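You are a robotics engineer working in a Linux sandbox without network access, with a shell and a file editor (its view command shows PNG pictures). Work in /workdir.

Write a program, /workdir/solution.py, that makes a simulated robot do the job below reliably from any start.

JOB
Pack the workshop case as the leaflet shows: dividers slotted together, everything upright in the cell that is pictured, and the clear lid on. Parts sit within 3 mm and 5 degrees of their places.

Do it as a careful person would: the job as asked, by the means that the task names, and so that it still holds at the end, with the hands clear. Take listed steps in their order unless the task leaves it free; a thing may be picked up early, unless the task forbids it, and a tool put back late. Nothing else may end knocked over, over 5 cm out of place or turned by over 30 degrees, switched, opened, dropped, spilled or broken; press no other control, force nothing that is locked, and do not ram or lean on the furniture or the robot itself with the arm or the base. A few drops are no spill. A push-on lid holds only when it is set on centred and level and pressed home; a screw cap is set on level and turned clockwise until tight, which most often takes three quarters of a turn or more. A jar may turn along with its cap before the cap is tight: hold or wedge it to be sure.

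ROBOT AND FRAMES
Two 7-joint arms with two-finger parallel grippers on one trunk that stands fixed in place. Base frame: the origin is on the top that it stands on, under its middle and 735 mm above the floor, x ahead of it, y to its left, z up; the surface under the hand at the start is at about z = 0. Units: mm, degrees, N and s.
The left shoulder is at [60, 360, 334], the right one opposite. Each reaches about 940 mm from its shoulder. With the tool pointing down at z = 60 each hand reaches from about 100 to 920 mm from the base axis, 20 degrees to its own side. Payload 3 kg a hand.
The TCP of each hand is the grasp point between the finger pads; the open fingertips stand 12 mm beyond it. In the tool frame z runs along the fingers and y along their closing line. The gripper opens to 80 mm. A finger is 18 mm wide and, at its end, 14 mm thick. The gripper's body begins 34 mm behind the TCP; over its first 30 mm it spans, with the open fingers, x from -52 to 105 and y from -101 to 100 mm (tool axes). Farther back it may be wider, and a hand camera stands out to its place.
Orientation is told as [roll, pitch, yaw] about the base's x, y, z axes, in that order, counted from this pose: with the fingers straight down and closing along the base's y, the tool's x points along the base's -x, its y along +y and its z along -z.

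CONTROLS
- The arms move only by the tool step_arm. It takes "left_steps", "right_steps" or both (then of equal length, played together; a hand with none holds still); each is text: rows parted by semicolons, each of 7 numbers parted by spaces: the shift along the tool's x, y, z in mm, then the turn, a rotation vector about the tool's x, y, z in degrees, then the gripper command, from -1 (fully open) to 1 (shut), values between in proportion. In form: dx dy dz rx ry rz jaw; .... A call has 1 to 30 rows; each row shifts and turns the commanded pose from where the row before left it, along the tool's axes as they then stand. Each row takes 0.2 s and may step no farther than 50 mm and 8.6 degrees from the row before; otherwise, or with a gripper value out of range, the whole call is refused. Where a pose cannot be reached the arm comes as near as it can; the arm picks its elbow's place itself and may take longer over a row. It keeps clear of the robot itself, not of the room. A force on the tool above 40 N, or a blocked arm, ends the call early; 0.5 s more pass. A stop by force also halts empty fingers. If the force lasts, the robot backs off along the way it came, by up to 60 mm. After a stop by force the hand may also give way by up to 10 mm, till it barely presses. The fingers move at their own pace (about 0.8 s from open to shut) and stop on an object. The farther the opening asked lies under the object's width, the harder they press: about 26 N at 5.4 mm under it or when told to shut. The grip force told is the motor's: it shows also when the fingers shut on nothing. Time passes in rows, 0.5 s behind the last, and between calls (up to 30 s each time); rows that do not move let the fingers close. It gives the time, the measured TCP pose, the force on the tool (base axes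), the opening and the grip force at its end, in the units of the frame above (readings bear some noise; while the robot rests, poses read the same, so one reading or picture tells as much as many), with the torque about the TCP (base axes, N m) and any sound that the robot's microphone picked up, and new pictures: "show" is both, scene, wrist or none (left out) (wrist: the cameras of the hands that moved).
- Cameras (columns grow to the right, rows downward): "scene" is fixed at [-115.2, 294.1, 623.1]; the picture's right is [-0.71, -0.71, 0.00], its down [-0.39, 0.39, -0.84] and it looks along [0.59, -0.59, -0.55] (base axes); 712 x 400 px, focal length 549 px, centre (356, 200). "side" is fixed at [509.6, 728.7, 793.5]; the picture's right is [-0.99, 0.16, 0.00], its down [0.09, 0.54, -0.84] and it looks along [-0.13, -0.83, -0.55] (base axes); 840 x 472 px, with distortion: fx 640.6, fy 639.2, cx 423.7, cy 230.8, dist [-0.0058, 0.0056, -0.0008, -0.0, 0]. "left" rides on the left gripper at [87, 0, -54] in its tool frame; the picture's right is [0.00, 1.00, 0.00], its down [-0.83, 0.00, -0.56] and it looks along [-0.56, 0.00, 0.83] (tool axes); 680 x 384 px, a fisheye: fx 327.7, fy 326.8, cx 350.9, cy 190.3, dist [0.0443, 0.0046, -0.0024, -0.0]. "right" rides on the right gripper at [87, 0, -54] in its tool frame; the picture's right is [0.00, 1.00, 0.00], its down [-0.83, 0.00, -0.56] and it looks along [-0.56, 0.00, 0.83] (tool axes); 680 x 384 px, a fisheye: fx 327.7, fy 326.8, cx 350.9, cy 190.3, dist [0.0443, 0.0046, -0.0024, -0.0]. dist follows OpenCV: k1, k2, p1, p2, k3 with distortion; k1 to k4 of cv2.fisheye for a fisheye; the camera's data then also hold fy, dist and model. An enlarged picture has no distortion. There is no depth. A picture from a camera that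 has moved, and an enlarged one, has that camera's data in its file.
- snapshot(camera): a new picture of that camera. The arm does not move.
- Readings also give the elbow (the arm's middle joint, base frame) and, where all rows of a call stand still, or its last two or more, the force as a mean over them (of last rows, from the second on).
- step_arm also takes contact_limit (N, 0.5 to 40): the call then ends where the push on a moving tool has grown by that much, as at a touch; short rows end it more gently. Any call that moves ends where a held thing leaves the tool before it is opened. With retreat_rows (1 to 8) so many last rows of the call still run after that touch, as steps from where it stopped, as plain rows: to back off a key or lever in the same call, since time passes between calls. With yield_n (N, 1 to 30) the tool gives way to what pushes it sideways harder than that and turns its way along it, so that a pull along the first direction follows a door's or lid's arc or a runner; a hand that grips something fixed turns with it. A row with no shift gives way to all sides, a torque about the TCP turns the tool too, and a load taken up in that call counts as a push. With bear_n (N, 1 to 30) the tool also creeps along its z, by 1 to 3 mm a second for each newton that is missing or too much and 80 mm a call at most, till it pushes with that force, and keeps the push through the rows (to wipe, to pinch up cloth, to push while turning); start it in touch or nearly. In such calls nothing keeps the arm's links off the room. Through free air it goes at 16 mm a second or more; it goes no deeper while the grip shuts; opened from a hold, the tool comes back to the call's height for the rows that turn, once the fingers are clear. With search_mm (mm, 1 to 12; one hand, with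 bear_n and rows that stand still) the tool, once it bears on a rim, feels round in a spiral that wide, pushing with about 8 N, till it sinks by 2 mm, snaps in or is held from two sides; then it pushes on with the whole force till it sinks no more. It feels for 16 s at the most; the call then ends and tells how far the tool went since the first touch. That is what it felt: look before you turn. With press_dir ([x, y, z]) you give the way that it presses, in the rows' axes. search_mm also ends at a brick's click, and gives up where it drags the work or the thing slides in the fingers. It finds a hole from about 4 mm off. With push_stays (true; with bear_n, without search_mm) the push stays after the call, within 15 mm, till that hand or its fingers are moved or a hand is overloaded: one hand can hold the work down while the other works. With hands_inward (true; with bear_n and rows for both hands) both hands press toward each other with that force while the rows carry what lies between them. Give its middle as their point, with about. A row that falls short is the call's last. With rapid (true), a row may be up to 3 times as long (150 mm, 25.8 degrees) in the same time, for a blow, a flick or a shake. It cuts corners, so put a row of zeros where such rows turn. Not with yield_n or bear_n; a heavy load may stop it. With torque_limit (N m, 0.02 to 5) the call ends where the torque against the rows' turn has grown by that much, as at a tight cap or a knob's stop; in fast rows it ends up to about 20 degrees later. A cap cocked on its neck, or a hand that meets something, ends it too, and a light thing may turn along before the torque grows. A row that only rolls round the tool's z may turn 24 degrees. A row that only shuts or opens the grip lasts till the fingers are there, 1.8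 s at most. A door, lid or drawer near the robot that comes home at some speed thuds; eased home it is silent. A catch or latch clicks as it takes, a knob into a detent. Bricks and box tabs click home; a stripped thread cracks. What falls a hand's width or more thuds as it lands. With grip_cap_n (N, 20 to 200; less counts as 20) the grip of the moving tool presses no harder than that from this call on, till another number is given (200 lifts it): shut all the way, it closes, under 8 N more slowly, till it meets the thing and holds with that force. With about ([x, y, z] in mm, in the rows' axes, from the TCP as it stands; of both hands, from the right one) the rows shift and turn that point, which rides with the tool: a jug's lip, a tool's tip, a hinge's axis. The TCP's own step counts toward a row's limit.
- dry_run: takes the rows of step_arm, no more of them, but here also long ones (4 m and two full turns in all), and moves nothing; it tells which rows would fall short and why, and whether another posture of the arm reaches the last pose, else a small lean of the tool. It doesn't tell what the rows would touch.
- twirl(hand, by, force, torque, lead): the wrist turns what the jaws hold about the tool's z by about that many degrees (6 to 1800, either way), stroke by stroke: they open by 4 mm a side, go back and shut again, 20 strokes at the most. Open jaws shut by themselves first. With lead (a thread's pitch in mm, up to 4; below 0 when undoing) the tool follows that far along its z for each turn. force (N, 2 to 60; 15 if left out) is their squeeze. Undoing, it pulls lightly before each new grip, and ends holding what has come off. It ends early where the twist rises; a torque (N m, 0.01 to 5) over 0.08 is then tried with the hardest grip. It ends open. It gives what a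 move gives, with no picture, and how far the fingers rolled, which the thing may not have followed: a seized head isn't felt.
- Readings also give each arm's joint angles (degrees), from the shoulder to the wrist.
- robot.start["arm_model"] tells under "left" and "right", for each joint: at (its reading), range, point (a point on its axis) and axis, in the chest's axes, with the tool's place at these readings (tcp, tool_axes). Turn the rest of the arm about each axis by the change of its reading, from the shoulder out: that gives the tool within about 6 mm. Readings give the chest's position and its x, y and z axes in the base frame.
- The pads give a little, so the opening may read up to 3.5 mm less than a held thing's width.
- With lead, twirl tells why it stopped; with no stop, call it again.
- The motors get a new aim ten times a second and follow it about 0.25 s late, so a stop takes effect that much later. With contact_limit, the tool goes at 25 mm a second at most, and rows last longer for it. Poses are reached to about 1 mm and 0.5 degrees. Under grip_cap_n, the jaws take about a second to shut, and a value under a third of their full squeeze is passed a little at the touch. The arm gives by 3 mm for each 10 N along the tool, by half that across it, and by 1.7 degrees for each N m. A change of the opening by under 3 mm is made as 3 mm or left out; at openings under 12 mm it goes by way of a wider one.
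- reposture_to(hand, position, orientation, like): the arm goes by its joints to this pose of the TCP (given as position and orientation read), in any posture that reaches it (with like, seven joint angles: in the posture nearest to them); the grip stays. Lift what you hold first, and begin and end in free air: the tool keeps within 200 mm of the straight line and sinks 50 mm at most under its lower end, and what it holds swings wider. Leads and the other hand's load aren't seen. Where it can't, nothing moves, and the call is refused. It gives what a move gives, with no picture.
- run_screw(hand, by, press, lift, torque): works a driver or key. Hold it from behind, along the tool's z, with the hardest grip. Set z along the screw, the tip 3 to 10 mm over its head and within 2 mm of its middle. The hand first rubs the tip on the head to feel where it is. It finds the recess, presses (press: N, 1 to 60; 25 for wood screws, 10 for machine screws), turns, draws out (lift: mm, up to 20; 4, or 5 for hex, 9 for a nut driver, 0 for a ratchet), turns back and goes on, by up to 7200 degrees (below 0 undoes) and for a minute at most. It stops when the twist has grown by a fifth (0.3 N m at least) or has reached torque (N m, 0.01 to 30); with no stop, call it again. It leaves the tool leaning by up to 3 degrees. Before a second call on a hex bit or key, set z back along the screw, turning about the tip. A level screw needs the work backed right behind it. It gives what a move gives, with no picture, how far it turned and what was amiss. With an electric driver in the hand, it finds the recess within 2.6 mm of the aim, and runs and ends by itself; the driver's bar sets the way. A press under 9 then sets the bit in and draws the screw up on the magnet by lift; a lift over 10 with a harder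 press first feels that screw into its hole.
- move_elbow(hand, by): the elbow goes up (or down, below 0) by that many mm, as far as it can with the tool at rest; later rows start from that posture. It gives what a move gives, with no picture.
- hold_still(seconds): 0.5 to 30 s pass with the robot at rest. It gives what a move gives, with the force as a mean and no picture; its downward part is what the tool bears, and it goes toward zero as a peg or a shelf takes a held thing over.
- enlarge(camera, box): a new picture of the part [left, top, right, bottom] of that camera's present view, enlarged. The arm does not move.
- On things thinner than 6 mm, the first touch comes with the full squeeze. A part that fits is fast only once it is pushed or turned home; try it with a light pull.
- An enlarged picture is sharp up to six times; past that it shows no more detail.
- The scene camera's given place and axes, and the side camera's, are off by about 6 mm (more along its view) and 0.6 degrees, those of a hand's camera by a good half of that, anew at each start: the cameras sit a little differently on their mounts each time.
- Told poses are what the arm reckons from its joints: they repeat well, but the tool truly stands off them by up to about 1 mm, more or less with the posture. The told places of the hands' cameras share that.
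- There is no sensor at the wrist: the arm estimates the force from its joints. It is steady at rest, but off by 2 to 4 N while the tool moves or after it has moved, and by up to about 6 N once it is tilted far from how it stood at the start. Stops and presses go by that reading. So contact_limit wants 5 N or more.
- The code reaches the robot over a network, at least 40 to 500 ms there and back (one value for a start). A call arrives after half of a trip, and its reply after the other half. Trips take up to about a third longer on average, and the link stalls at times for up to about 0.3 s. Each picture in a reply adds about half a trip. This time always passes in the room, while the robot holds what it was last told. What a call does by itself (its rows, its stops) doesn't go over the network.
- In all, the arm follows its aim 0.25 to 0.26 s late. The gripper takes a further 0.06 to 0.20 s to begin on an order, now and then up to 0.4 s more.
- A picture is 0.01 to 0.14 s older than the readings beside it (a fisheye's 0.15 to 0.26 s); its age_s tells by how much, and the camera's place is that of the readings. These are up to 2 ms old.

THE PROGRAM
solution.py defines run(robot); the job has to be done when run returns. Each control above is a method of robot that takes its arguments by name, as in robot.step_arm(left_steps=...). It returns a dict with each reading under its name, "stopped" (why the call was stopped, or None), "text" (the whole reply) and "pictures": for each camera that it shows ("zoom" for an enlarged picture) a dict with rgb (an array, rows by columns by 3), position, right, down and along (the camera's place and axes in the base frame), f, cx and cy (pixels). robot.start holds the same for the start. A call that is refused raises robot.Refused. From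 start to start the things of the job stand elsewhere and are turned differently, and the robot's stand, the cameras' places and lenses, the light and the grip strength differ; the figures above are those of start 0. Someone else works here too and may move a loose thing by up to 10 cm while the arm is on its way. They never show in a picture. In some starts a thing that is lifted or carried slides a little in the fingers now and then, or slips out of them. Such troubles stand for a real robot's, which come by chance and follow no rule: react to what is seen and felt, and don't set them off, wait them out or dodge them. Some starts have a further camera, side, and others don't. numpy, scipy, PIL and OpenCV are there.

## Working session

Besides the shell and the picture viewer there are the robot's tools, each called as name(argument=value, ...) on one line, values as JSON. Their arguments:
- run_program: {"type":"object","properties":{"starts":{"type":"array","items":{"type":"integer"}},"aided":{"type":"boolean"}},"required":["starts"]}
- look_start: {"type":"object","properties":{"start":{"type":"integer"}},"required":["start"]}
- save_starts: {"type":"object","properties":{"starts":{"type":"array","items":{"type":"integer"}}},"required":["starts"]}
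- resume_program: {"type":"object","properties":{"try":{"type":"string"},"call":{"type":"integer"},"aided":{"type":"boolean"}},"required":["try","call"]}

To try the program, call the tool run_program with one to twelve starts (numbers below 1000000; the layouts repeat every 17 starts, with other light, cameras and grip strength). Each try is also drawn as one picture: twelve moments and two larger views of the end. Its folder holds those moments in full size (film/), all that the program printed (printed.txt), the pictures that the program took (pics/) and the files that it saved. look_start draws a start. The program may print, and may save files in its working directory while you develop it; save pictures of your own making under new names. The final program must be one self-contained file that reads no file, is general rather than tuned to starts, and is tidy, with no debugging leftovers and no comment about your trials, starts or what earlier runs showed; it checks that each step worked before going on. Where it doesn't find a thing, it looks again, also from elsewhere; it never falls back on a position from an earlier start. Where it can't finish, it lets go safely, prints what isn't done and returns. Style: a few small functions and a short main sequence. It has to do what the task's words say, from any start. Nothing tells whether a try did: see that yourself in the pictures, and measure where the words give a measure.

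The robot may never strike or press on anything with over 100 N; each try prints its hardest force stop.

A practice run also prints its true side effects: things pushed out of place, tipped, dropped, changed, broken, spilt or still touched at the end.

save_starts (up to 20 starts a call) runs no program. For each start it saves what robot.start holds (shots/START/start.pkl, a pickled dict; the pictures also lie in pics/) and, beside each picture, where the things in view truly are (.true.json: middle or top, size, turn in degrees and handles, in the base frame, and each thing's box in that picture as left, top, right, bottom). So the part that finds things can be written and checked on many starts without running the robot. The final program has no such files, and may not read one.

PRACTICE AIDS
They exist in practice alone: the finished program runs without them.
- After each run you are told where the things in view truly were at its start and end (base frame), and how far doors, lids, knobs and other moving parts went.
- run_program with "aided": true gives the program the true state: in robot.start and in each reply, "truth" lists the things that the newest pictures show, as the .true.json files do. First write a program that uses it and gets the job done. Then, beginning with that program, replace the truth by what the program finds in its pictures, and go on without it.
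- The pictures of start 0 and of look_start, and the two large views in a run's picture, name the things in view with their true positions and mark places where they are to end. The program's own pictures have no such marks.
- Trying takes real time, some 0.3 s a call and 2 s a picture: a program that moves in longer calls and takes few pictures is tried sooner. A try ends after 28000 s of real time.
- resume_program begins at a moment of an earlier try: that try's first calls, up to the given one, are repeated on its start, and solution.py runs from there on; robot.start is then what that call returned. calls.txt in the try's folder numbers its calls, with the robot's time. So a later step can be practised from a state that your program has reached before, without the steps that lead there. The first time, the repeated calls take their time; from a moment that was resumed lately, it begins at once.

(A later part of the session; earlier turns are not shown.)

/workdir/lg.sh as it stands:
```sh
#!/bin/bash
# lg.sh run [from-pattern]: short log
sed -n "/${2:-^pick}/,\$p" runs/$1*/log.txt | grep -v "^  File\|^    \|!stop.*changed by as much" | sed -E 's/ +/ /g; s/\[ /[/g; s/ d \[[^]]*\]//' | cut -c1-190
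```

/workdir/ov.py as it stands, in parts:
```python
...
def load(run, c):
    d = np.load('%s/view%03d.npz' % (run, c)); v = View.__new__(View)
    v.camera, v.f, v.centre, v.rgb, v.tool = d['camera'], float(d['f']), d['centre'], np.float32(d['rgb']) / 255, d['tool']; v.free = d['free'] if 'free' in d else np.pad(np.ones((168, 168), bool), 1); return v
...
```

```bash
cd /workdir; cat mc.py; ./lg.sh 019_start8 | cut -c1-170 | head -150
```

```text
"""offline planner check: mc.py n seed [move]"""
import time, sys, pickle, random
exec(''.join(open(f'src/{n}.py').read() for n in ('1_things', '2_vision', '3_arm', '4_plan', '5_job')))
note = lambda *a: None
class Rb: pass
START = pickle.load(open('shots/0/start.pkl', 'rb'))
B = {0: (307, -370, 0), 1: (250, -363, 1), 2: (287, -369, 1.3), 3: (298, -374, 1.6), 4: (263, -375, 1.9), 5: (290, -375, .9)}
LF = {0: (544, -371, 0), 1: (521, -373, 5.5), 2: (545, -370, 0), 3: (545, -370, 0), 4: (527, -362, -2), 5: (546, -393, 0)}
N = dict(zip(['case', 'long divider', 's0', 's1', 's2', 'pink cube', 'yellow cube', 'green cube', 'blue cube', 'timer', 'pin tub', 'red roll', 'magnet tub', 'green roll', 'lid'],
 [(307,-370,90),(402,-205,0),(457,-105,0),(457,-155,0),(322,-155,0),(492,-550,0),(327,-632,0),(242,-550,0),(492,-632,0),(327,-550,-90),(409,-632,0),(409,-550,0),(232,-102,0),(242,-632,0),(467,-370,-90)]))
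class Sim(Job):
    def use(s, arm): pass
    def pick(s, part, plan):
        arm = plan.arm; arm.pose = part.pose @ frame(yaw=plan.twist) @ plan.grip; arm.load = part; arm.grip = inv(plan.grip)
        s.out.append('%s %s ψ%.0f θ%.0f' % (part.name[:7], arm.side[0], arm.heading(arm.pose), figures(arm.pose @ DOWN)[4])); s.tick()
    def put_in(s, arm, turn, drop):
        p = arm.load; p.pose = s.case.pose @ p.place @ turn; s.packed.append(p); arm.load = None
        s.out[-1] += '→%.0f d%.0f' % (arm.heading(p.pose @ inv(arm.grip)), drop); s.tick()
    def set_down(s, arm, spots=()):
        part = arm.load
        if part.width < 5: s.out.append('DIVIDER DOWN'); raise Trouble('divider')
        for spot in chain(spots, s.free_spots(part)):
            turn, drop = plan_release(arm, spot, s.obstacles()) or (None, np.inf)
            if drop < 1: part.pose = spot @ turn; arm.load = None; s.out[-1] += '→ASIDE%s' % spot[:2, 3].round(); return
        raise Trouble('no room')
    def tick(s):
        s.n += 1
        if s.n != s.when: return
        for _ in range(300):
            th = random.choice([s.case] * 3 + [t for t in s.loose() if t.width > 5])
            a, d = random.uniform(0, 6.283), random.uniform(28, 100)
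            pose = frame(d * np.cos(a), d * np.sin(a)) @ th.pose @ frame(yaw=random.uniform(-4, 4))
            g = np.array(list(product(np.linspace(-.5, .5, 60) * (th.size[0] + 6), np.linspace(-.5, .5, 30) * (th.size[1] + 6), [0]))); g = apply(pose, g)
            loc = apply(inv(s.board), g)
            if np.any(np.abs(loc[:, 0] - 60) > 175) or np.any(np.abs(loc[:, 1]) > 320): continue
            if any(np.any(depth_inside((0, 0, *o.size[:2], 0, 0, 0), o.pose, g)[0] >= 0) for o in [s.case] + s.loose() if o is not th): continue
            if np.any(depth_inside(s.leaflet.blocks[0], s.leaflet.pose, g)[0] >= 0): continue
            s.locate(th, pose); s.out.append('<%s to %s>' % (th.name, pose[:2, 3].round())); return
def trial(lay, when):
    rb = Rb(); rb.start = START; j = Sim(rb); j.out = []; j.n = 0; j.when = when; k = 0
    j.board = frame(*B[lay][:2], yaw=B[lay][2])
    for th in [j.case] + j.parts:
        n = N[th.name] if th.name in N else N['s%d' % k]; k += th.name not in N
        th.pose = j.board @ frame(n[0] - 307, n[1] + 370, 8 + th.size[2], yaw=n[2] + 180 * (th is j.case))
    j.leaflet.pose = frame(*LF[lay][:2], yaw=LF[lay][2]); j.area = np.vstack([apply(t.pose, t.corners()) for t in [j.case] + j.parts])[:, :2]
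    j.n = -1; j.tick()
    for p in j.parts:
        for _ in range(5):
            try: j.pack(p)
            except Trouble as t: j.out.append('TROUBLE ' + str(t)); return False, j.out
            if p in j.packed: break
        else: j.out.append('LOOP ' + p.name); return False, j.out
    return True, j.out
if __name__ == '__main__':
    if len(sys.argv) == 1:
        for lay in range(6):
            t0 = time.time(); ok, out = trial(lay, -5); print(lay, ok, '; '.join(out), '%.0fs' % (time.time() - t0))
    else:
        random.seed(int(sys.argv[2])); bad = 0
        for i in range(int(sys.argv[1])):
            lay = random.choice([0] * 6 + [1, 2, 3, 4, 5]); t0 = time.time(); ok, out = trial(lay, random.choice([0, 0, 1, 1, 2] + list(range(28))))
            if not ok or time.time() - t0 > 25: bad += not ok; print(i, 'L', lay, ok, [o for o in out if o[0] == '<'], out[-3:], '%.0fs' % (time.time() - t0), flush=True)
        print('bad', bad)
pick [call 24 t 41] long divider left yaw -180 lean 16 off [-28. 0.] twist 0
calibrate [call 24 t 41] left None gap 79.9
 fit 28 case [309.07 -372.2 37.05 -0.17 -0.09 -89.91] sup 0.94 score 0.75 TRUE [307.0, -370.0] top 42.0 yaw -90.0 tilt 0
 fit 31 case [305.83 -371.78 36.93 -0.01 0.24 -89.92] sup 0.99 score 0.80 TRUE [307.0, -370.0] top 42.0 yaw -90.0 tilt 0
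 fit 34 case [306.06 -371.24 36.71 0.23 0.12 -89.8 ] sup 0.98 score 0.81 TRUE [307.0, -370.0] top 42.0 yaw -90.0 tilt 0
 note mount [-2.44 1.18 -5.18 0.06 0.23 0. ] 1.3
 fit 37 long divider [402.58 -205.26 35.48 -0. -0.05 0.2 ] sup 1.00 score 0.84 TRUE [402.0, -205.0] top 36.0 yaw 0.0 tilt 0
put_in [call 42 t 91] left long divider gap 3.0 yaw -270 drop 0.0
 fit 45 long divider [307.27 -370.53 100.3 0.1 0.39 -90.06] sup 0.86 score 0.00 TRUE [307.0, -370.0] top 101.0 yaw -90.0 tilt 0
 fit 47 case [307.59 -369.96 42.17 0.06 0.03 -89.77] sup 0.88 score 0.66 TRUE [307.0, -370.0] top 42.0 yaw -90.0 tilt 0
 fit 50 long divider [307.37 -370.27 78.32 -0.1 -0.08 -89.66] sup 0.78 score 0.00 TRUE [307.0, -370.0] top 79.0 yaw -90.0 tilt 0
 fit 52 case [307.67 -370.28 41.9 -0.01 0.03 -89.8 ] sup 0.95 score 0.65 TRUE [307.0, -370.0] top 42.0 yaw -90.0 tilt 0
 note rim [0.08 -2.62 27.88 0.3 0.19 0.15] True
 note sunk 27.8
 fit 63 case [308.02 -370.71 41.92 0.07 -0.02 -89.8 ] sup 0.92 score 0.64 TRUE [307.0, -370.0] top 42.0 yaw -90.0 tilt 0
 fit 63 long divider [308.21 -370.88 41.3 0.07 -0.05 -89.87] sup 1.00 score 0.00 TRUE [308.0, -371.0] top 42.0 yaw -90.0 tilt 0
pick [call 63 t 120] short divider right yaw -0 lean 16 off [24. 0.] twist 0
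 fit 67 short divider [457.62 -154.54 35.6 -0. 0.04 -0.08] sup 1.00 score 0.89 TRUE [457.0, -155.0] top 36.0 yaw 0.0 tilt 0
put_in [call 72 t 138] right short divider gap 2.4 yaw 0 drop 0.0
 fit 75 short divider [307.22 -312.85 99.23 -0.29 -0.26 -0.07] sup 0.50 score 0.00 TRUE [307.0, -314.0] top 100.0 yaw 0.0 tilt 0
 fit 77 case [307.66 -369.87 42.06 0.01 -0.05 -90.1 ] sup 0.98 score 0.71 TRUE [307.0, -370.0] top 42.0 yaw -90.0 tilt 0
 fit 80 short divider [307.62 -313.46 77.98 0.19 -0.04 0.05] sup 0.55 score 0.00 TRUE [307.0, -314.0] top 79.0 yaw 0.0 tilt 0
 fit 82 case [307.47 -369.73 41.9 0.01 -0.03 -90.07] sup 0.99 score 0.65 TRUE [307.0, -370.0] top 42.0 yaw -90.0 tilt 0
 note rim [0.19 -2.81 27.14 -0.26 0.06 0.06] True
 note sunk 28.0
 fit 93 case [306.12 -369.84 42.09 0.03 -0.01 -90.45] sup 0.98 score 0.71 TRUE [306.0, -370.0] top 42.0 yaw -90.0 tilt 0
 fit 93 short divider [307.52 -313.85 44.28 0.02 -0.75 -0.19] sup 1.00 score 0.00 TRUE [307.0, -315.0] top 42.0 yaw 0.0 tilt 0
pick [call 93 t 165] short divider right yaw -0 lean 16 off [24. 0.] twist 0
 fit 96 short divider [322.73 -154.35 35.63 -0. 0.04 -0.06] sup 1.00 score 0.89 TRUE [322.0, -155.0] top 36.0 yaw 0.0 tilt 0
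put_in [call 101 t 175] right short divider gap 2.4 yaw -1 drop 0.0
 fit 104 short divider [307.44 -369.18 99.77 0.19 -0. -0.41] sup 0.85 score 0.00 TRUE [307.0, -370.0] top 101.0 yaw 0.0 tilt 0
 fit 106 case [305.99 -369.62 41.79 0.01 -0.03 -90.45] sup 0.99 score 0.71 TRUE [306.0, -370.0] top 42.0 yaw -90.0 tilt 0
 fit 109 short divider [305.31 -369.23 76.78 -0.29 -0.05 -0.26] sup 0.91 score 0.00 TRUE [305.0, -370.0] top 79.0 yaw 0.0 tilt 0
 fit 111 case [306.04 -369.49 42.04 0.03 -0.02 -90.45] sup 0.98 score 0.69 TRUE [306.0, -370.0] top 42.0 yaw -90.0 tilt 0
 note rim [0.21 -2.57 26.33 -0.08 0.18 0.23] True
 note sunk 28.1
 fit 122 case [305.47 -369.46 42.04 0.03 -0.02 -90.67] sup 0.98 score 0.72 TRUE [305.0, -370.0] top 42.0 yaw -91.0 tilt 0
 fit 122 short divider [306.13 -369.19 41.29 -0.04 0.04 -0.64] sup 1.00 score 0.00 TRUE [306.0, -370.0] top 42.0 yaw -1.0 tilt 0
pick [call 122 t 202] short divider right yaw -0 lean 16 off [24. 0.] twist 0
 fit 125 short divider [457.67 -104.18 35.33 -0. 0.08 -0.07] sup 1.00 score 0.90 TRUE [457.0, -105.0] top 36.0 yaw 0.0 tilt 0
put_in [call 130 t 212] right short divider gap 2.4 yaw -1 drop 0.0
 fit 133 short divider [306.11 -425. 100.54 0.29 0.3 -0.36] sup 0.79 score 0.00 TRUE [305.0, -426.0] top 101.0 yaw 0.0 tilt 1
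 fit 135 case [305.57 -369.39 41.82 -0.02 -0. -90.66] sup 0.99 score 0.69 TRUE [305.0, -370.0] top 42.0 yaw -91.0 tilt 0
 fit 138 short divider [304.08 -425.59 76.55 -0.19 0.07 -0.92] sup 0.90 score 0.00 TRUE [304.0, -427.0] top 78.0 yaw -1.0 tilt 1
 fit 140 case [305.29 -369.54 41.76 0.04 -0.02 -90.66] sup 0.97 score 0.54 TRUE [305.0, -370.0] top 42.0 yaw -91.0 tilt 0
 note rim [-0.43 -1.99 27.42 -0.07 0.21 0.22] True
 note sunk 28.2
 fit 151 case [305.13 -369.67 42.3 -0.13 -0.11 -90.62] sup 0.95 score 0.76 TRUE [305.0, -371.0] top 42.0 yaw -91.0 tilt 0
 fit 151 short divider [305.17 -426.02 41.95 -0.13 0.79 -0.46] sup 1.00 score 0.00 TRUE [305.0, -427.0] top 42.0 yaw 0.0 tilt 0
pick [call 151 t 240] pink cube right yaw -0 lean 16 off [0. 0.] twist 0
 fit 154 pink cube [492.77 -549.03 53.46 -0.01 -0.05 89.87] sup 0.72 score 0.91 TRUE [492.0, -550.0] top 54.0 yaw -90.0 tilt 0
put_in [call 159 t 252] right pink cube gap 49.4 yaw -1 drop 0.0
 fit 162 pink cube [333.58 -285.22 117.33 -0.18 0.41 89.46] sup 0.72 score 0.00 TRUE [333.0, -286.0] top 118.0 yaw -90.0 tilt 0
 fit 164 case [305.14 -369.82 42.1 -0.14 -0.06 -90.61] sup 0.99 score 0.71 TRUE [305.0, -371.0] top 42.0 yaw -91.0 tilt 0
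 fit 167 pink cube [334.17 -285.9 96.18 0.26 0.01 89.6 ] sup 0.79 score 0.00 TRUE [334.0, -287.0] top 96.0 yaw -90.0 tilt 1
 fit 169 case [305.3 -369.59 42.34 -0.26 -0.08 -90.6 ] sup 0.97 score 0.65 TRUE [305.0, -371.0] top 42.0 yaw -91.0 tilt 0
 note left [0.57 -0.61 0.29 -0. -0.17 0.17] 0.0
 fit 176 case [305.31 -369.52 42.2 -0.2 -0.07 -90.6 ] sup 0.96 score 0.80 TRUE [305.0, -371.0] top 42.0 yaw -91.0 tilt 0
 fit 176 pink cube [334.92 -285.31 60.01 -0.24 0.04 89.51] sup 0.91 score 0.00 TRUE [335.0, -286.0] top 60.0 yaw -90.0 tilt 0
pick [call 176 t 268] yellow cube right yaw 90 lean 32 off [0. 0.] twist 0
 fit 179 yellow cube [326.67 -631.35 54.14 -0.01 0.07 89.95] sup 0.69 score 0.89 TRUE [327.0, -632.0] top 54.0 yaw -90.0 tilt 0
put_in [call 184 t 281] right yellow cube gap 49.4 yaw 89 drop 0.0
 fit 187 yellow cube [332.56 -342.67 117.85 0.45 0.11 89.8 ] sup 0.78 score 0.00 TRUE [333.0, -343.0] top 118.0 yaw -90.0 tilt 1
 fit 189 case [304.65 -370.07 41.93 -0.17 0.05 -90.61] sup 0.92 score 0.55 TRUE [305.0, -371.0] top 42.0 yaw -91.0 tilt 0
 fit 192 yellow cube [333.48 -342.25 95.83 0.09 -0.29 89.31] sup 0.83 score 0.00 TRUE [334.0, -343.0] top 96.0 yaw -91.0 tilt 0
 fit 194 case [304.69 -369.95 41.73 -0.18 0.05 -90.61] sup 0.87 score 0.58 TRUE [305.0, -371.0] top 42.0 yaw -91.0 tilt 0
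 note left [0.81 -0.03 -0.13 -0.09 -0.14 -0.08] 0.0
 fit 201 case [304.87 -370.11 41.89 -0.09 -0.14 -90.59] sup 0.93 score 0.70 TRUE [305.0, -371.0] top 42.0 yaw -91.0 tilt 0
 fit 201 yellow cube [332.8 -342.21 60.1 -0.18 0.31 89.34] sup 0.81 score 0.00 TRUE [333.0, -342.0] top 60.0 yaw -91.0 tilt 0
pick [call 201 t 298] green cube right yaw -0 lean 16 off [0. 0.] twist 0
 fit 204 green cube [242.9 -548.6 53.33 0. 0.04 -0.11] sup 0.78 score 0.82 TRUE [242.0, -550.0] top 54.0 yaw -90.0 tilt 0
put_in [call 209 t 311] right green cube gap 49.4 yaw -1 drop 13.6
 fit 212 green cube [332. -397.77 117.95 0.01 1.14 -0.06] sup 0.81 score 0.00 TRUE [331.0, -398.0] top 118.0 yaw -90.0 tilt 0
 fit 214 case [305.29 -369.7 42.1 -0.04 -0.2 -90.59] sup 0.88 score 0.66 TRUE [305.0, -371.0] top 42.0 yaw -91.0 tilt 0
 fit 217 green cube [333.45 -397.08 95.51 -0.32 -0.01 -0.84] sup 0.66 score 0.00 TRUE [333.0, -398.0] top 96.0 yaw -91.0 tilt 1
 fit 219 case [305.3 -369.59 42.04 0.01 -0.16 -90.58] sup 0.88 score 0.63 TRUE [305.0, -371.0] top 42.0 yaw -91.0 tilt 0
 note left [-0.36 -0.3 13.49 -0.17 0.09 0.15] 13.6
 fit 226 case [305.4 -369.7 42.26 -0.08 -0.18 -90.61] sup 0.84 score 0.76 TRUE [305.0, -371.0] top 42.0 yaw -91.0 tilt 0
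 fit 226 green cube [332.8 -398.56 60.18 0. 0.76 -0.62] sup 0.91 score 0.00 TRUE [332.0, -399.0] top 60.0 yaw -91.0 tilt 0
make_way [call 226 t 326] blue cube
pick [call 226 t 326] blue cube right yaw -90 lean 0 off [0. 0.] twist 0
 fit 229 blue cube [492.25 -631.69 54.08 -0.01 -0.04 89.87] sup 1.00 score 0.84 TRUE [492.0, -632.0] top 54.0 yaw -90.0 tilt 0
set_down [call 234 t 342] right blue cube gap 49.4
 note left [-0.57 0.24 -0.52 -0.01 -0.04 -0.01] 0
pick [call 239 t 351] blue cube right yaw -91 lean 4 off [-8. 0.] twist 0
 fit 242 blue cube [497.42 -619.83 54.14 -0.02 -0.06 89.42] sup 1.00 score 0.85 TRUE [497.0, -620.0] top 54.0 yaw -90.0 tilt 0
put_in [call 247 t 361] right blue cube gap 49.4 yaw -1 drop 13.4
 fit 250 blue cube [334.74 -453.56 118.3 0.03 -0.53 179.74] sup 0.71 score 0.00 TRUE [333.0, -454.0] top 119.0 yaw 0.0 tilt 0
 fit 252 case [305.34 -370. 42.44 0.03 -0.08 -90.64] sup 0.93 score 0.57 TRUE [305.0, -371.0] top 42.0 yaw -91.0 tilt 0
 fit 255 blue cube [332.52 -453.78 96.66 0.05 -0.11 179.82] sup 0.78 score 0.00 TRUE [331.0, -455.0] top 97.0 yaw 0.0 tilt 1
 fit 257 case [305.45 -369.76 42.4 0.03 0.03 -90.62] sup 0.95 score 0.49 TRUE [305.0, -371.0] top 42.0 yaw -91.0 tilt 0
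 note left [-0.59 -0.35 13.89 0.08 -0.14 -0.07] 13.4
 fit 264 case [305.27 -369.94 42.58 -0.05 -0.04 -90.62] sup 0.92 score 0.65 TRUE [305.0, -371.0] top 42.0 yaw -91.0 tilt 0
 fit 264 blue cube [332.24 -454.05 60.66 0.13 -0.47 178.94] sup 0.94 score 0.00 TRUE [332.0, -455.0] top 60.0 yaw -1.0 tilt 0
pick [call 264 t 378] pin tub right yaw 90 lean 32 off [0. 0.] twist 0
 fit 267 pin tub [408.63 -631.46 53.02 -0.01 0.01 0. ] sup 0.64 score 0.91 TRUE [409.0, -632.0] top 53.0 yaw -90.0 tilt 0
put_in [call 272 t 391] right pin tub gap 48.1 yaw 30 drop 0.0
 fit 275 pin tub [278.34 -285.05 118.41 -0.42 0.21 -60.91] sup 0.64 score 0.00 TRUE [278.0, -286.0] top 119.0 yaw -151.0 tilt 0
 fit 277 case [304.61 -369.81 42.31 0.04 -0.03 -90.61] sup 0.92 score 0.51 TRUE [305.0, -371.0] top 42.0 yaw -91.0 tilt 0
 fit 280 pin tub [277.8 -286.16 95.4 0.26 -0.3 -60.35] sup 0.75 score 0.00 TRUE [278.0, -287.0] top 96.0 yaw -150.0 tilt 1
 fit 282 case [304.78 -369.58 42.26 0.05 -0.03 -90.59] sup 0.95 score 0.48 TRUE [305.0, -371.0] top 42.0 yaw -91.0 tilt 0
 note left [-0.11 0.68 -0.29 -0.07 0.09 0.23] 0.0
 fit 289 case [304.62 -369.56 42.79 -0.02 0.11 -90.57] sup 0.93 score 0.65 TRUE [305.0, -371.0] top 42.0 yaw -91.0 tilt 0
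 fit 289 pin tub [277.23 -285.64 59.36 -0.78 0.08 -60.57] sup 0.93 score 0.00 TRUE [277.0, -286.0] top 59.0 yaw -150.0 tilt 0
pick [call 289 t 408] timer right yaw 0 lean 24 off [0. 0.] twist 0
 fit 292 timer [326.97 -549.13 48.38 0.07 -0.02 -89.93] sup 1.00 score 0.91 TRUE [327.0, -550.0] top 48.0 yaw -90.0 tilt 0
put_in [call 297 t 419] right timer gap 49.4 yaw -1 drop 18.1
 fit 300 timer [276.26 -340.37 112.83 0.16 -0.26 -90.42] sup 0.96 score 0.00 TRUE [276.0, -341.0] top 113.0 yaw -90.0 tilt 0
 fit 302 case [304.89 -370.32 42.16 0.06 0.15 -90.56] sup 0.92 score 0.44 TRUE [305.0, -371.0] top 42.0 yaw -91.0 tilt 0
 fit 305 timer [277.58 -342. 90.13 0.37 0.41 -90.92] sup 0.96 score 0.00 TRUE [277.0, -342.0] top 90.0 yaw -91.0 tilt 0
 fit 307 case [304.96 -370.33 42.07 0.08 0.16 -90.5 ] sup 0.91 score 0.45 TRUE [305.0, -371.0] top 42.0 yaw -91.0 tilt 0
 note left [-0.27 0.47 18.01 -0.2 -0.03 0.1 ] 18.1
 fit 314 case [304.86 -369.89 41.94 0.08 -0.14 -90.56] sup 0.87 score 0.64 TRUE [305.0, -371.0] top 42.0 yaw -91.0 tilt 0
 fit 314 timer [276.91 -341.86 54.3 0.46 -0.18 -90.48] sup 1.00 score 0.00 TRUE [277.0, -342.0] top 54.0 yaw -90.0 tilt 0
pick [call 314 t 434] red roll right yaw -30 lean 24 off [0. 0.] twist 0
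 fit 317 red roll [409.04 -549.17 30.15 0.02 0.02 0. ] sup 0.77 score 0.89 TRUE [409.0, -550.0] top 30.0 yaw -90.0 tilt 0
put_in [call 322 t 445] right red roll gap 48.6 yaw -16 drop 28.3
 fit 325 red roll [276.2 -396.91 94.63 -0.27 -0.19 14.48] sup 0.66 score 0.00 TRUE [277.0, -398.0] top 94.0 yaw -75.0 tilt 0
 fit 327 case [304.95 -370.02 42.15 0.03 0.04 -90.57] sup 0.91 score 0.40 TRUE [305.0, -371.0] top 42.0 yaw -91.0 tilt 0
 fit 330 red roll [276.78 -397.56 72.19 0.05 -0.37 14.42] sup 0.65 score 0.00 TRUE [277.0, -398.0] top 72.0 yaw -76.0 tilt 0
 fit 332 case [305.02 -369.94 42.01 0.07 -0.01 -90.56] sup 0.93 score 0.41 TRUE [305.0, -371.0] top 42.0 yaw -91.0 tilt 0
 note left [0.43 -0.85 28.21 -0.09 0.14 -0.06] 28.3
 fit 339 case [305.21 -369.75 42.11 0.08 -0.1 -90.57] sup 0.93 score 0.63 TRUE [305.0, -371.0] top 42.0 yaw -91.0 tilt 0
 fit 339 red roll [278.32 -398.63 35.36 0.46 0.6 14.43] sup 1.00 score 0.00 TRUE [278.0, -399.0] top 36.0 yaw -76.0 tilt 0
pick [call 339 t 460] magnet tub right yaw -30 lean 20 off [0. 0.] twist 0
 fit 342 magnet tub [232.78 -101.44 52.75 0.03 0.06 -0.16] sup 0.75 score 0.91 TRUE [232.0, -102.0] top 53.0 yaw -90.0 tilt 0
put_in [call 347 t 472] right magnet tub gap 47.8 yaw -31 drop 0.0
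 fit 350 magnet tub [277.99 -453.06 116.73 0.07 0.26 -0.36] sup 0.76 score 0.00 TRUE [277.0, -453.0] top 118.0 yaw -90.0 tilt 1
 fit 352 case [305.09 -370.09 42.66 -0.06 -0.03 -90.61] sup 0.92 score 0.57 TRUE [305.0, -371.0] top 42.0 yaw -91.0 tilt 0
 fit 355 magnet tub [275.8 -453.62 96.12 0.3 -0.53 -0.66] sup 0.79 score 0.00 TRUE [275.0, -453.0] top 98.0 yaw -91.0 tilt 1
 fit 357 case [305.12 -370.26 42.49 -0.03 0.07 -90.58] sup 0.92 score 0.53 TRUE [305.0, -371.0] top 42.0 yaw -91.0 tilt 0
 note left [0.5 -0.24 -1.49 0. -0.2 -0.15] 0.0
 fit 364 case [304.94 -369.94 42.54 -0.07 -0.03 -90.63] sup 0.92 score 0.68 TRUE [305.0, -371.0] top 42.0 yaw -91.0 tilt 0
 fit 364 magnet tub [275.86 -453.01 58.95 -0.01 0.61 -0.63] sup 0.91 score 0.00 TRUE [276.0, -454.0] top 59.0 yaw -91.0 tilt 0
pick [call 364 t 489] green roll right yaw 60 lean 36 off [0. 0.] twist 0
 fit 367 green roll [241.67 -630.85 29.91 -0.01 0.01 -1.92] sup 0.83 score 0.88 TRUE [242.0, -632.0] top 30.0 yaw -90.0 tilt 0
put_in [call 372 t 503] right green roll gap 48.3 yaw 29 drop 5.4
 fit 375 green roll [275.35 -396.78 95.08 -0.68 0.24 -30.61] sup 0.71 score 0.00 TRUE [276.0, -398.0] top 95.0 yaw -119.0 tilt 0
 fit 377 case [304.51 -370.32 42.08 -0.01 0. -90.62] sup 0.91 score 0.34 TRUE [305.0, -371.0] top 42.0 yaw -91.0 tilt 0
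 fit 380 green roll [276.84 -398.94 72.11 -0.14 -0.1 -30.51] sup 0.61 score 0.00 TRUE [277.0, -400.0] top 72.0 yaw -119.0 tilt 1
 fit 382 case [304.72 -370.12 41.97 -0.01 0.05 -90.62] sup 0.64 score 0.32 TRUE [305.0, -371.0] top 42.0 yaw -91.0 tilt 0
 note left [-0.24 0.43 5.46 -0.18 -0.13 0.12] 5.4
 fit 389 case [304.68 -370.29 42.42 -0.01 -0.09 -90.58] sup 0.79 score 0.51 TRUE [305.0, -371.0] top 42.0 yaw -91.0 tilt 0
 fit 389 green roll [277.35 -397.61 58.48 -0.55 0.46 -30.58] sup 0.98 score 0.00 TRUE [277.0, -398.0] top 58.0 yaw -119.0 tilt 0
pick [call 389 t 517] lid left yaw -270 lean 24 off [0. 0.] twist 0
 fit 393 lid [467.12 -369.63 65.8 -0.51 0.13 90.36] sup 0.63 score 0.60 TRUE [467.0, -370.0] top 65.0 yaw -90.0 tilt 0
put_in [call 398 t 535] left lid gap 14.0 yaw -271 drop 0.0
 fit 401 lid [304.61 -370.22 128.4 0.03 0.14 89.74] sup 0.93 score 0.00 TRUE [304.0, -370.0] top 130.0 yaw -90.0 tilt 0
 fit 403 case [305.64 -371.42 43.5 0.05 -0.05 -90.29] sup 0.61 score 0.26 TRUE [305.0, -371.0] top 42.0 yaw -91.0 tilt 0
 fit 406 lid [305.77 -372.34 108.58 0.11 0.07 89.77] sup 0.97 score 0.00 TRUE [305.0, -372.0] top 110.0 yaw -90.0 tilt 0
```

```bash
cd /workdir; head -30 runs/016_start6/log.txt | cut -c1-200; echo ...; head -20 runs/016_start7/log.txt | cut -c1-220; echo ...; head -12 runs/017_start6/log.txt | cut -c1-420; echo; head -10 runs/018_start7/log.txt | cut -c1-420;  tail -22 runs/019_start8/log.txt | cut -c1-220
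```

```text
   fit 4 case [ 311.69 -370.21   46.16   -0.1    -0.2    90.03] d [-0.21 -0.69  4.16 -0.1  -0.2  -0.08] sup 0.90 TRUE [307.0, -370.0] top 42.0 yaw -90.0 tilt 0
calibrate [call 4 t 7] right gap 80.1
   search case [ 311.69 -369.21  -90.63] 0.49
   fit 7 case [ 310.54 -370.23   47.02    0.29   -0.02  -90.02] d [ 1.03 -1.15  5.02  0.29 -0.02  0.61] sup 0.99 TRUE [307.0, -370.0] top 42.0 yaw -90.0 tilt 0
   fit 10 case [ 309.65 -373.85   45.93    0.09   -0.18  -89.96] d [-0.36 -0.04  3.93  0.09 -0.18 -0.65] sup 0.97 TRUE [307.0, -370.0] top 42.0 yaw -90.0 tilt 0
   fit 13 case [ 310.21 -366.69   45.78    0.06    0.3   -89.96] d [ 0.48 -0.49  3.78  0.06  0.3  -0.65] sup 0.97 TRUE [307.0, -370.0] top 42.0 yaw -90.0 tilt 0
   mount [ 0.44 -3.24  3.92  0.26 -0.03  0.13] max res 1.0
survey [call 13 t 24]
    leaflet [ 544. -372.    0.]; case [ 307.6 -370.1  -90.1]; long div [ 402.4 -205.2   -0.1]; short di [ 323.  -155.1   -0.1]; short di [ 457.6 -155.4   -0.1]; short di [ 457.7 -105.4   -0.1]; pink c
calibrate [call 22 t 36] left gap 80.1
   fit 26 case [ 307.25 -368.94   43.79    0.12    0.29  -89.63] d [-0.12 -0.32  1.79  0.12  0.29 -0.18] sup 0.97 TRUE [307.0, -370.0] top 42.0 yaw -90.0 tilt 0
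   fit 29 case [ 308.23 -369.84   43.94    0.23   -0.11  -89.64] d [-0.21  0.66  1.94  0.23 -0.11 -0.19] sup 0.99 TRUE [307.0, -370.0] top 42.0 yaw -90.0 tilt 0
   fit 32 case [ 307.37 -370.67   44.1    -0.23   -0.23  -89.74] d [-0.4  -0.2   2.1  -0.23 -0.23 -0.29] sup 0.98 TRUE [307.0, -370.0] top 42.0 yaw -90.0 tilt 0
   mount [ 1.11 -0.75  2.16 -0.23 -0.25  0.2 ] max res 0.6
pick [call 32 t 71] long divider left yaw -180 lean 16 off [-28.   0.] twist 0 turn 0 drop 0.0
   fit 35 long divider [ 402.44 -204.73   35.56    0.      0.02    0.04] d [-0.    0.48 -0.44  0.    0.02  0.19] sup 0.95 TRUE [402.0, -205.0] top 36.0 yaw 0.0 tilt 0
put_in [call 40 t 82] long divider left yaw -180 lean 16 off [-28.   0.] twist 0 turn 0 drop 0.0
   fit 43 case [ 307.27 -370.02   42.09   -0.07    0.04  -89.95] d [-0.04 -0.3   0.09 -0.07  0.04 -0.5 ] sup 0.90 TRUE [307.0, -370.0] top 42.0 yaw -90.0 tilt 0
   fit 43 long divider [ 308.09 -369.88  100.73    0.29   -0.1   -90.15] d [-0.16  0.23 -0.07 -0.   -0.01 -0.18] sup 0.83 TRUE [308.0, -370.0] top 102.0 yaw -90.0 tilt 0
   -> rel [-0.18  0.75 58.65  0.36 -0.13 -0.2 ] gap 2.2
   fit 46 case [ 307.14 -370.37   42.08   -0.07    0.03  -89.96] d [ 0.35 -0.13  0.08 -0.07  0.03 -0.01] sup 0.89 TRUE [307.0, -370.0] top 42.0 yaw -90.0 tilt 0
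   fit 46 long divider [ 306.92 -369.89   76.1    -0.38    0.11  -90.08] d [ 0.1  -0.19  0.06  0.    0.01  0.07] sup 0.77 TRUE [307.0, -370.0] top 78.0 yaw -90.0 tilt 1
   -> rel [-0.5  -0.26 34.02 -0.31  0.08 -0.12] gap 2.2
   !stop call 51 stopped in row 6 (left hand): the force on the tool changed by as much as was asked; the commanded pose now li
   note rim 22.1 sunk 12.7
   !stop call 53 stopped in row 3 (left hand): the force on the tool changed by as much as was asked; the commanded pose now li
   note rim 22.1 sunk 12.8
   fit 57 case [ 306.07 -366.58   41.84   -0.08    0.01  -89.73] d [ 0.21 -0.08 -0.16 -0.08  0.01  0.23] sup 0.90 TRUE [306.0, -367.0] top 42.0 yaw -90.0 tilt 0
   fit 57 long divider [ 306.37 -370.76   84.88   -0.29    0.28  -89.97] d [-0.13 -0.27 -0.02  0.   -0.03  0.29] sup 0.79 TRUE [306.0, -372.0] top 104.0 yaw -90.0 tilt 7
   -> rel [ 4.17  0.22 43.05 -0.2   0.28 -0.24] gap 2.2
...
   fit 4 case [ 302.78 -370.63   40.99   -0.08   -0.14   89.86] d [-0.63  0.21 -1.01 -0.08 -0.14  0.44] sup 0.91 TRUE [307.0, -370.0] top 42.0 yaw -90.0 tilt 0
calibrate [call 4 t 7] right gap 79.9
   fit 7 case [ 303.07 -371.02   39.75    0.12    0.12  -90.15] d [ 0.39  0.28 -2.25  0.12  0.12 -0.01] sup 0.97 TRUE [307.0, -370.0] top 42.0 yaw -90.0 tilt 0
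   fit 10 case [ 303.59 -367.17   41.32    0.09   -0.    -90.15] d [ 0.54 -0.19 -0.68  0.09 -0.   -0.01] sup 0.95 TRUE [307.0, -370.0] top 42.0 yaw -90.0 tilt 0
   fit 13 case [ 304.96 -374.59   41.45   -0.02    0.14  -90.16] d [-0.04  0.18 -0.55 -0.02  0.14 -0.02] sup 0.95 TRUE [307.0, -370.0] top 42.0 yaw -90.0 tilt 0
   mount [ 1.14  4.8  -0.82  0.08 -0.08 -0.08] max res 1.2
survey [call 13 t 24]
    leaflet [ 543. -372.    0.]; case [ 306.8 -370.4  -90.1]; long div [ 401.9 -205.2   -0.1]; short di [ 322.1 -155.1   -0.1]; short di [ 457.  -155.3   -0.1]; short di [ 457.1 -105.3   -0.1]; pink cub [ 491.8 -550.5   
calibrate [call 22 t 35] left gap 79.9
   search case [ 307.79 -377.45  -90.76] 0.39
   fit 26 case [ 308.01 -378.62   43.11    0.25    1.07  -89.92] d [1.17 0.24 1.11 0.25 1.07 0.84] sup 0.55 TRUE [307.0, -370.0] top 42.0 yaw -90.0 tilt 0
   search case [ 305.79 -364.45  -90.1 ] 0.41
   fit 29 case [ 307.31 -366.89   45.81   -2.13   -0.12  -90.31] d [ 2.44  1.53  3.81 -2.13 -0.12 -0.21] sup 0.74 TRUE [307.0, -370.0] top 42.0 yaw -90.0 tilt 0
   search case [ 308.79 -365.45  -90.76] 0.41
   fit 32 case [ 309.46 -365.49   43.17    0.12   -0.17  -90.31] d [ 0.04  0.68  1.17  0.12 -0.17  0.45] sup 0.64 TRUE [307.0, -370.0] top 42.0 yaw -90.0 tilt 0
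   TROUBLE in calibrate the views of the case do not agree
Traceback (most recent call last):
  File "solution.py", line 803, in run
    try: _run(Proxy(robot))
         ~~~~^^^^^^^^^^^^^^
...
survey [call 2 t 2]
calibrate [call 6 t 9] right None gap 80.1
   note mount [ 0.46 -3.43  3.93  0.28 -0.04 -0.  ] 1.0
     leaflet [ 544. -371.    0.]; case [ 307.2 -370.1  -90. ]; long div [ 402.3 -204.9    0. ]; short di [ 322.1 -154.9    0. ]; short di [ 457.2 -154.9    0. ]; short di [ 457.2 -104.8    0.1]; pink cub [ 492.1 -550.    90.1]; yellow c [ 327.3 -632.    -0.1]; green cu [ 242.3 -549.9   -0.1]; blue cub [ 492.1 -631.9    0.1]; timer [ 327.  -550.3  -89.8]; pin tub [ 409.1 -631.8    0. ]; red roll [ 409.1 -550.    -0. ]
pick [call 24 t 45] long divider left yaw -180 lean 16 off [-28.   0.] twist 0
calibrate [call 24 t 45] left None gap 80.1
   fit 28 case [ 307.16 -368.77   43.68    0.14    0.32  -89.62] d [-0.32 -0.01  1.68  0.14  0.32 -0.3 ] sup 0.97 score 0.75 TRUE [307.0, -370.0] top 42.0 yaw -90.0 tilt 0
   fit 31 case [ 308.22 -369.98   43.85    0.2    -0.16  -89.65] d [-0.11 -0.96 -1.15  0.2  -0.16  0.33] sup 1.00 score 0.80 TRUE [307.0, -370.0] top 42.0 yaw -90.0 tilt 0
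   fit 34 case [ 307.42 -370.8    44.23   -0.25   -0.23  -89.72] d [-0.29  0.25 -0.77 -0.25 -0.23  0.26] sup 0.99 score 0.81 TRUE [307.0, -370.0] top 42.0 yaw -90.0 tilt 0
   note mount [ 1.2  -0.59  2.19 -0.23 -0.27  0.18] 0.9
   fit 37 long divider [ 402.18 -204.83   35.66   -0.      0.04    0.03] d [-0.17  0.1  -0.34 -0.    0.04 -0.01] sup 1.00 score 0.88 TRUE [402.0, -205.0] top 36.0 yaw 0.0 tilt 0
   !stop call 39 stopped in row 3 (left hand): the force on the tool changed by as much as was asked; the commanded pose now li

survey [call 2 t 2]
calibrate [call 6 t 9] right None gap 79.9
   note mount [ 1.29  4.86 -0.92  0.09 -0.09 -0.09] 1.2
   note lost lid
   TROUBLE call 24 the lid is not to be seen
survey [call 26 t 57]
   note lost
     leaflet [ 543. -371.    0.]; case [ 306.8 -370.2  -90.1]; long div [ 402.1 -205.5   -0.1]; short di [ 322.2 -155.4   -0.1]; short di [ 457.  -155.6   -0.1]; short di [ 457.  -105.6   -0. ]; pink cub [ 491.9 -550.3    0. ]; yellow c [ 326.9 -632.1   -0.1]; green cu [ 242.1 -550.    -0.4]; blue cub [ 491.9 -632.3   -0.2]; timer [ 326.8 -550.4  -89.9]; pin tub [ 408.8 -632.1    0. ]; red roll [ 409.  -550.3    0. ]
pick [call 35 t 69] long divider left yaw -180 lean 16 off [-28.   0.] twist 0
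calibrate [call 35 t 69] left None gap 79.9
   fit 380 green roll [ 276.84 -398.94   72.11   -0.14   -0.1   -30.51] d [ 0.31  0.54  0.34  0.12 -0.09 -0.  ] sup 0.61 score 0.00 TRUE [277.0, -400.0] top 72.0 yaw -119.0 tilt 1
   fit 382 case [ 304.72 -370.12   41.97   -0.01    0.05  -90.62] d [ 0.79  0.22 -0.03 -0.01  0.05 -0.  ] sup 0.64 score 0.32 TRUE [305.0, -371.0] top 42.0 yaw -91.0 tilt 0
   note left [-0.24  0.43  5.46 -0.18 -0.13  0.12] 5.4
   fit 389 case [ 304.68 -370.29   42.42   -0.01   -0.09  -90.58] d [ 0.17 -0.04  0.42 -0.01 -0.09  0.04] sup 0.79 score 0.51 TRUE [305.0, -371.0] top 42.0 yaw -91.0 tilt 0
   fit 389 green roll [ 277.35 -397.61   58.48   -0.55    0.46  -30.58] d [ 0.63  0.8   0.01 -0.47  0.5  -0.  ] sup 0.98 score 0.00 TRUE [277.0, -398.0] top 58.0 yaw -119.0 tilt 0
pick [call 389 t 517] lid left yaw -270 lean 24 off [0. 0.] twist 0
   fit 393 lid [ 467.12 -369.63   65.8    -0.51    0.13   90.36] d [ 0.96 -0.49  0.8  -0.51  0.13 -0.16] sup 0.63 score 0.60 TRUE [467.0, -370.0] top 65.0 yaw -90.0 tilt 0
put_in [call 398 t 535] left lid gap 14.0 yaw -271 drop 0.0
   fit 401 lid [ 304.61 -370.22  128.4     0.03    0.14   89.74] d [-0.39 -0.02 -1.41  0.09 -0.09  0.29] sup 0.93 score 0.00 TRUE [304.0, -370.0] top 130.0 yaw -90.0 tilt 0
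   fit 403 case [ 305.64 -371.42   43.5     0.05   -0.05  -90.29] d [ 0.12 -0.04  1.5   0.05 -0.05  0.29] sup 0.61 score 0.26 TRUE [305.0, -371.0] top 42.0 yaw -91.0 tilt 0
   fit 406 lid [ 305.77 -372.34  108.58    0.11    0.07   89.77] d [-0.02  0.04  0.18  0.08 -0.08  0.03] sup 0.97 score 0.00 TRUE [305.0, -372.0] top 110.0 yaw -90.0 tilt 0
   fit 408 case [ 305.56 -371.46   43.43    0.02    0.15  -90.28] d [-0.96 -0.08  1.43  0.02  0.15  0.01] sup 0.77 score 0.22 TRUE [305.0, -371.0] top 42.0 yaw -91.0 tilt 0
   note left [ 0.04 -0.03 -2.25  0.05  0.01 -0.01] 0.0
   !stop call 411 stopped in row 6 (left hand): the force on the tool changed by as much as was asked; the commanded pose now li
   note press [ 0.03  0.77 -2.05  0.14 -0.09  0.05] [-0.7, 0.5, -2.0]
   !stop call 413 stopped in row 7 (left hand): the force on the tool changed by as much as was asked; the commanded pose now li
   note press [ 0.33  0.77 -2.05  0.14 -0.09  0.05] [0.7, -0.9, -3.3]
   !stop call 415 stopped in row 7 (left hand): the force on the tool changed by as much as was asked; the commanded pose now li
   note press [ 0.13  0.77 -2.05  0.14 -0.09  0.05] [0.1, -0.8, -2.6]
   fit 421 case [ 312.89 -379.61   42.23    0.01   -0.06  -90.32] d [ 0.15 -0.67  0.23  0.01 -0.06 -0.04] sup 0.35 score 0.20 TRUE [305.0, -371.0] top 42.0 yaw -91.0 tilt 0
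   TROUBLE call 421 the case is not where it was looked for
END t 566.8 calls 424 real 667
```

```bash
cd /workdir; python3 - <<'EOF'
import numpy as np, cv2
ims=[]
for n in (37,67):
    d=np.load(f'runs/019_start8/view{n:03d}.npz'); ims.append(cv2.resize(d['rgb'],(680,384)))
for n in (393,421):
    d=np.load(f'runs/019_start8/view{n:03d}.npz'); ims.append(cv2.resize(d['rgb'],(680,384)))
im=np.vstack([np.hstack(ims[:2]),np.hstack(ims[2:])])
cv2.imwrite('v/a.png',im[:,:,::-1])
EOF
```

```text
(no output)
```

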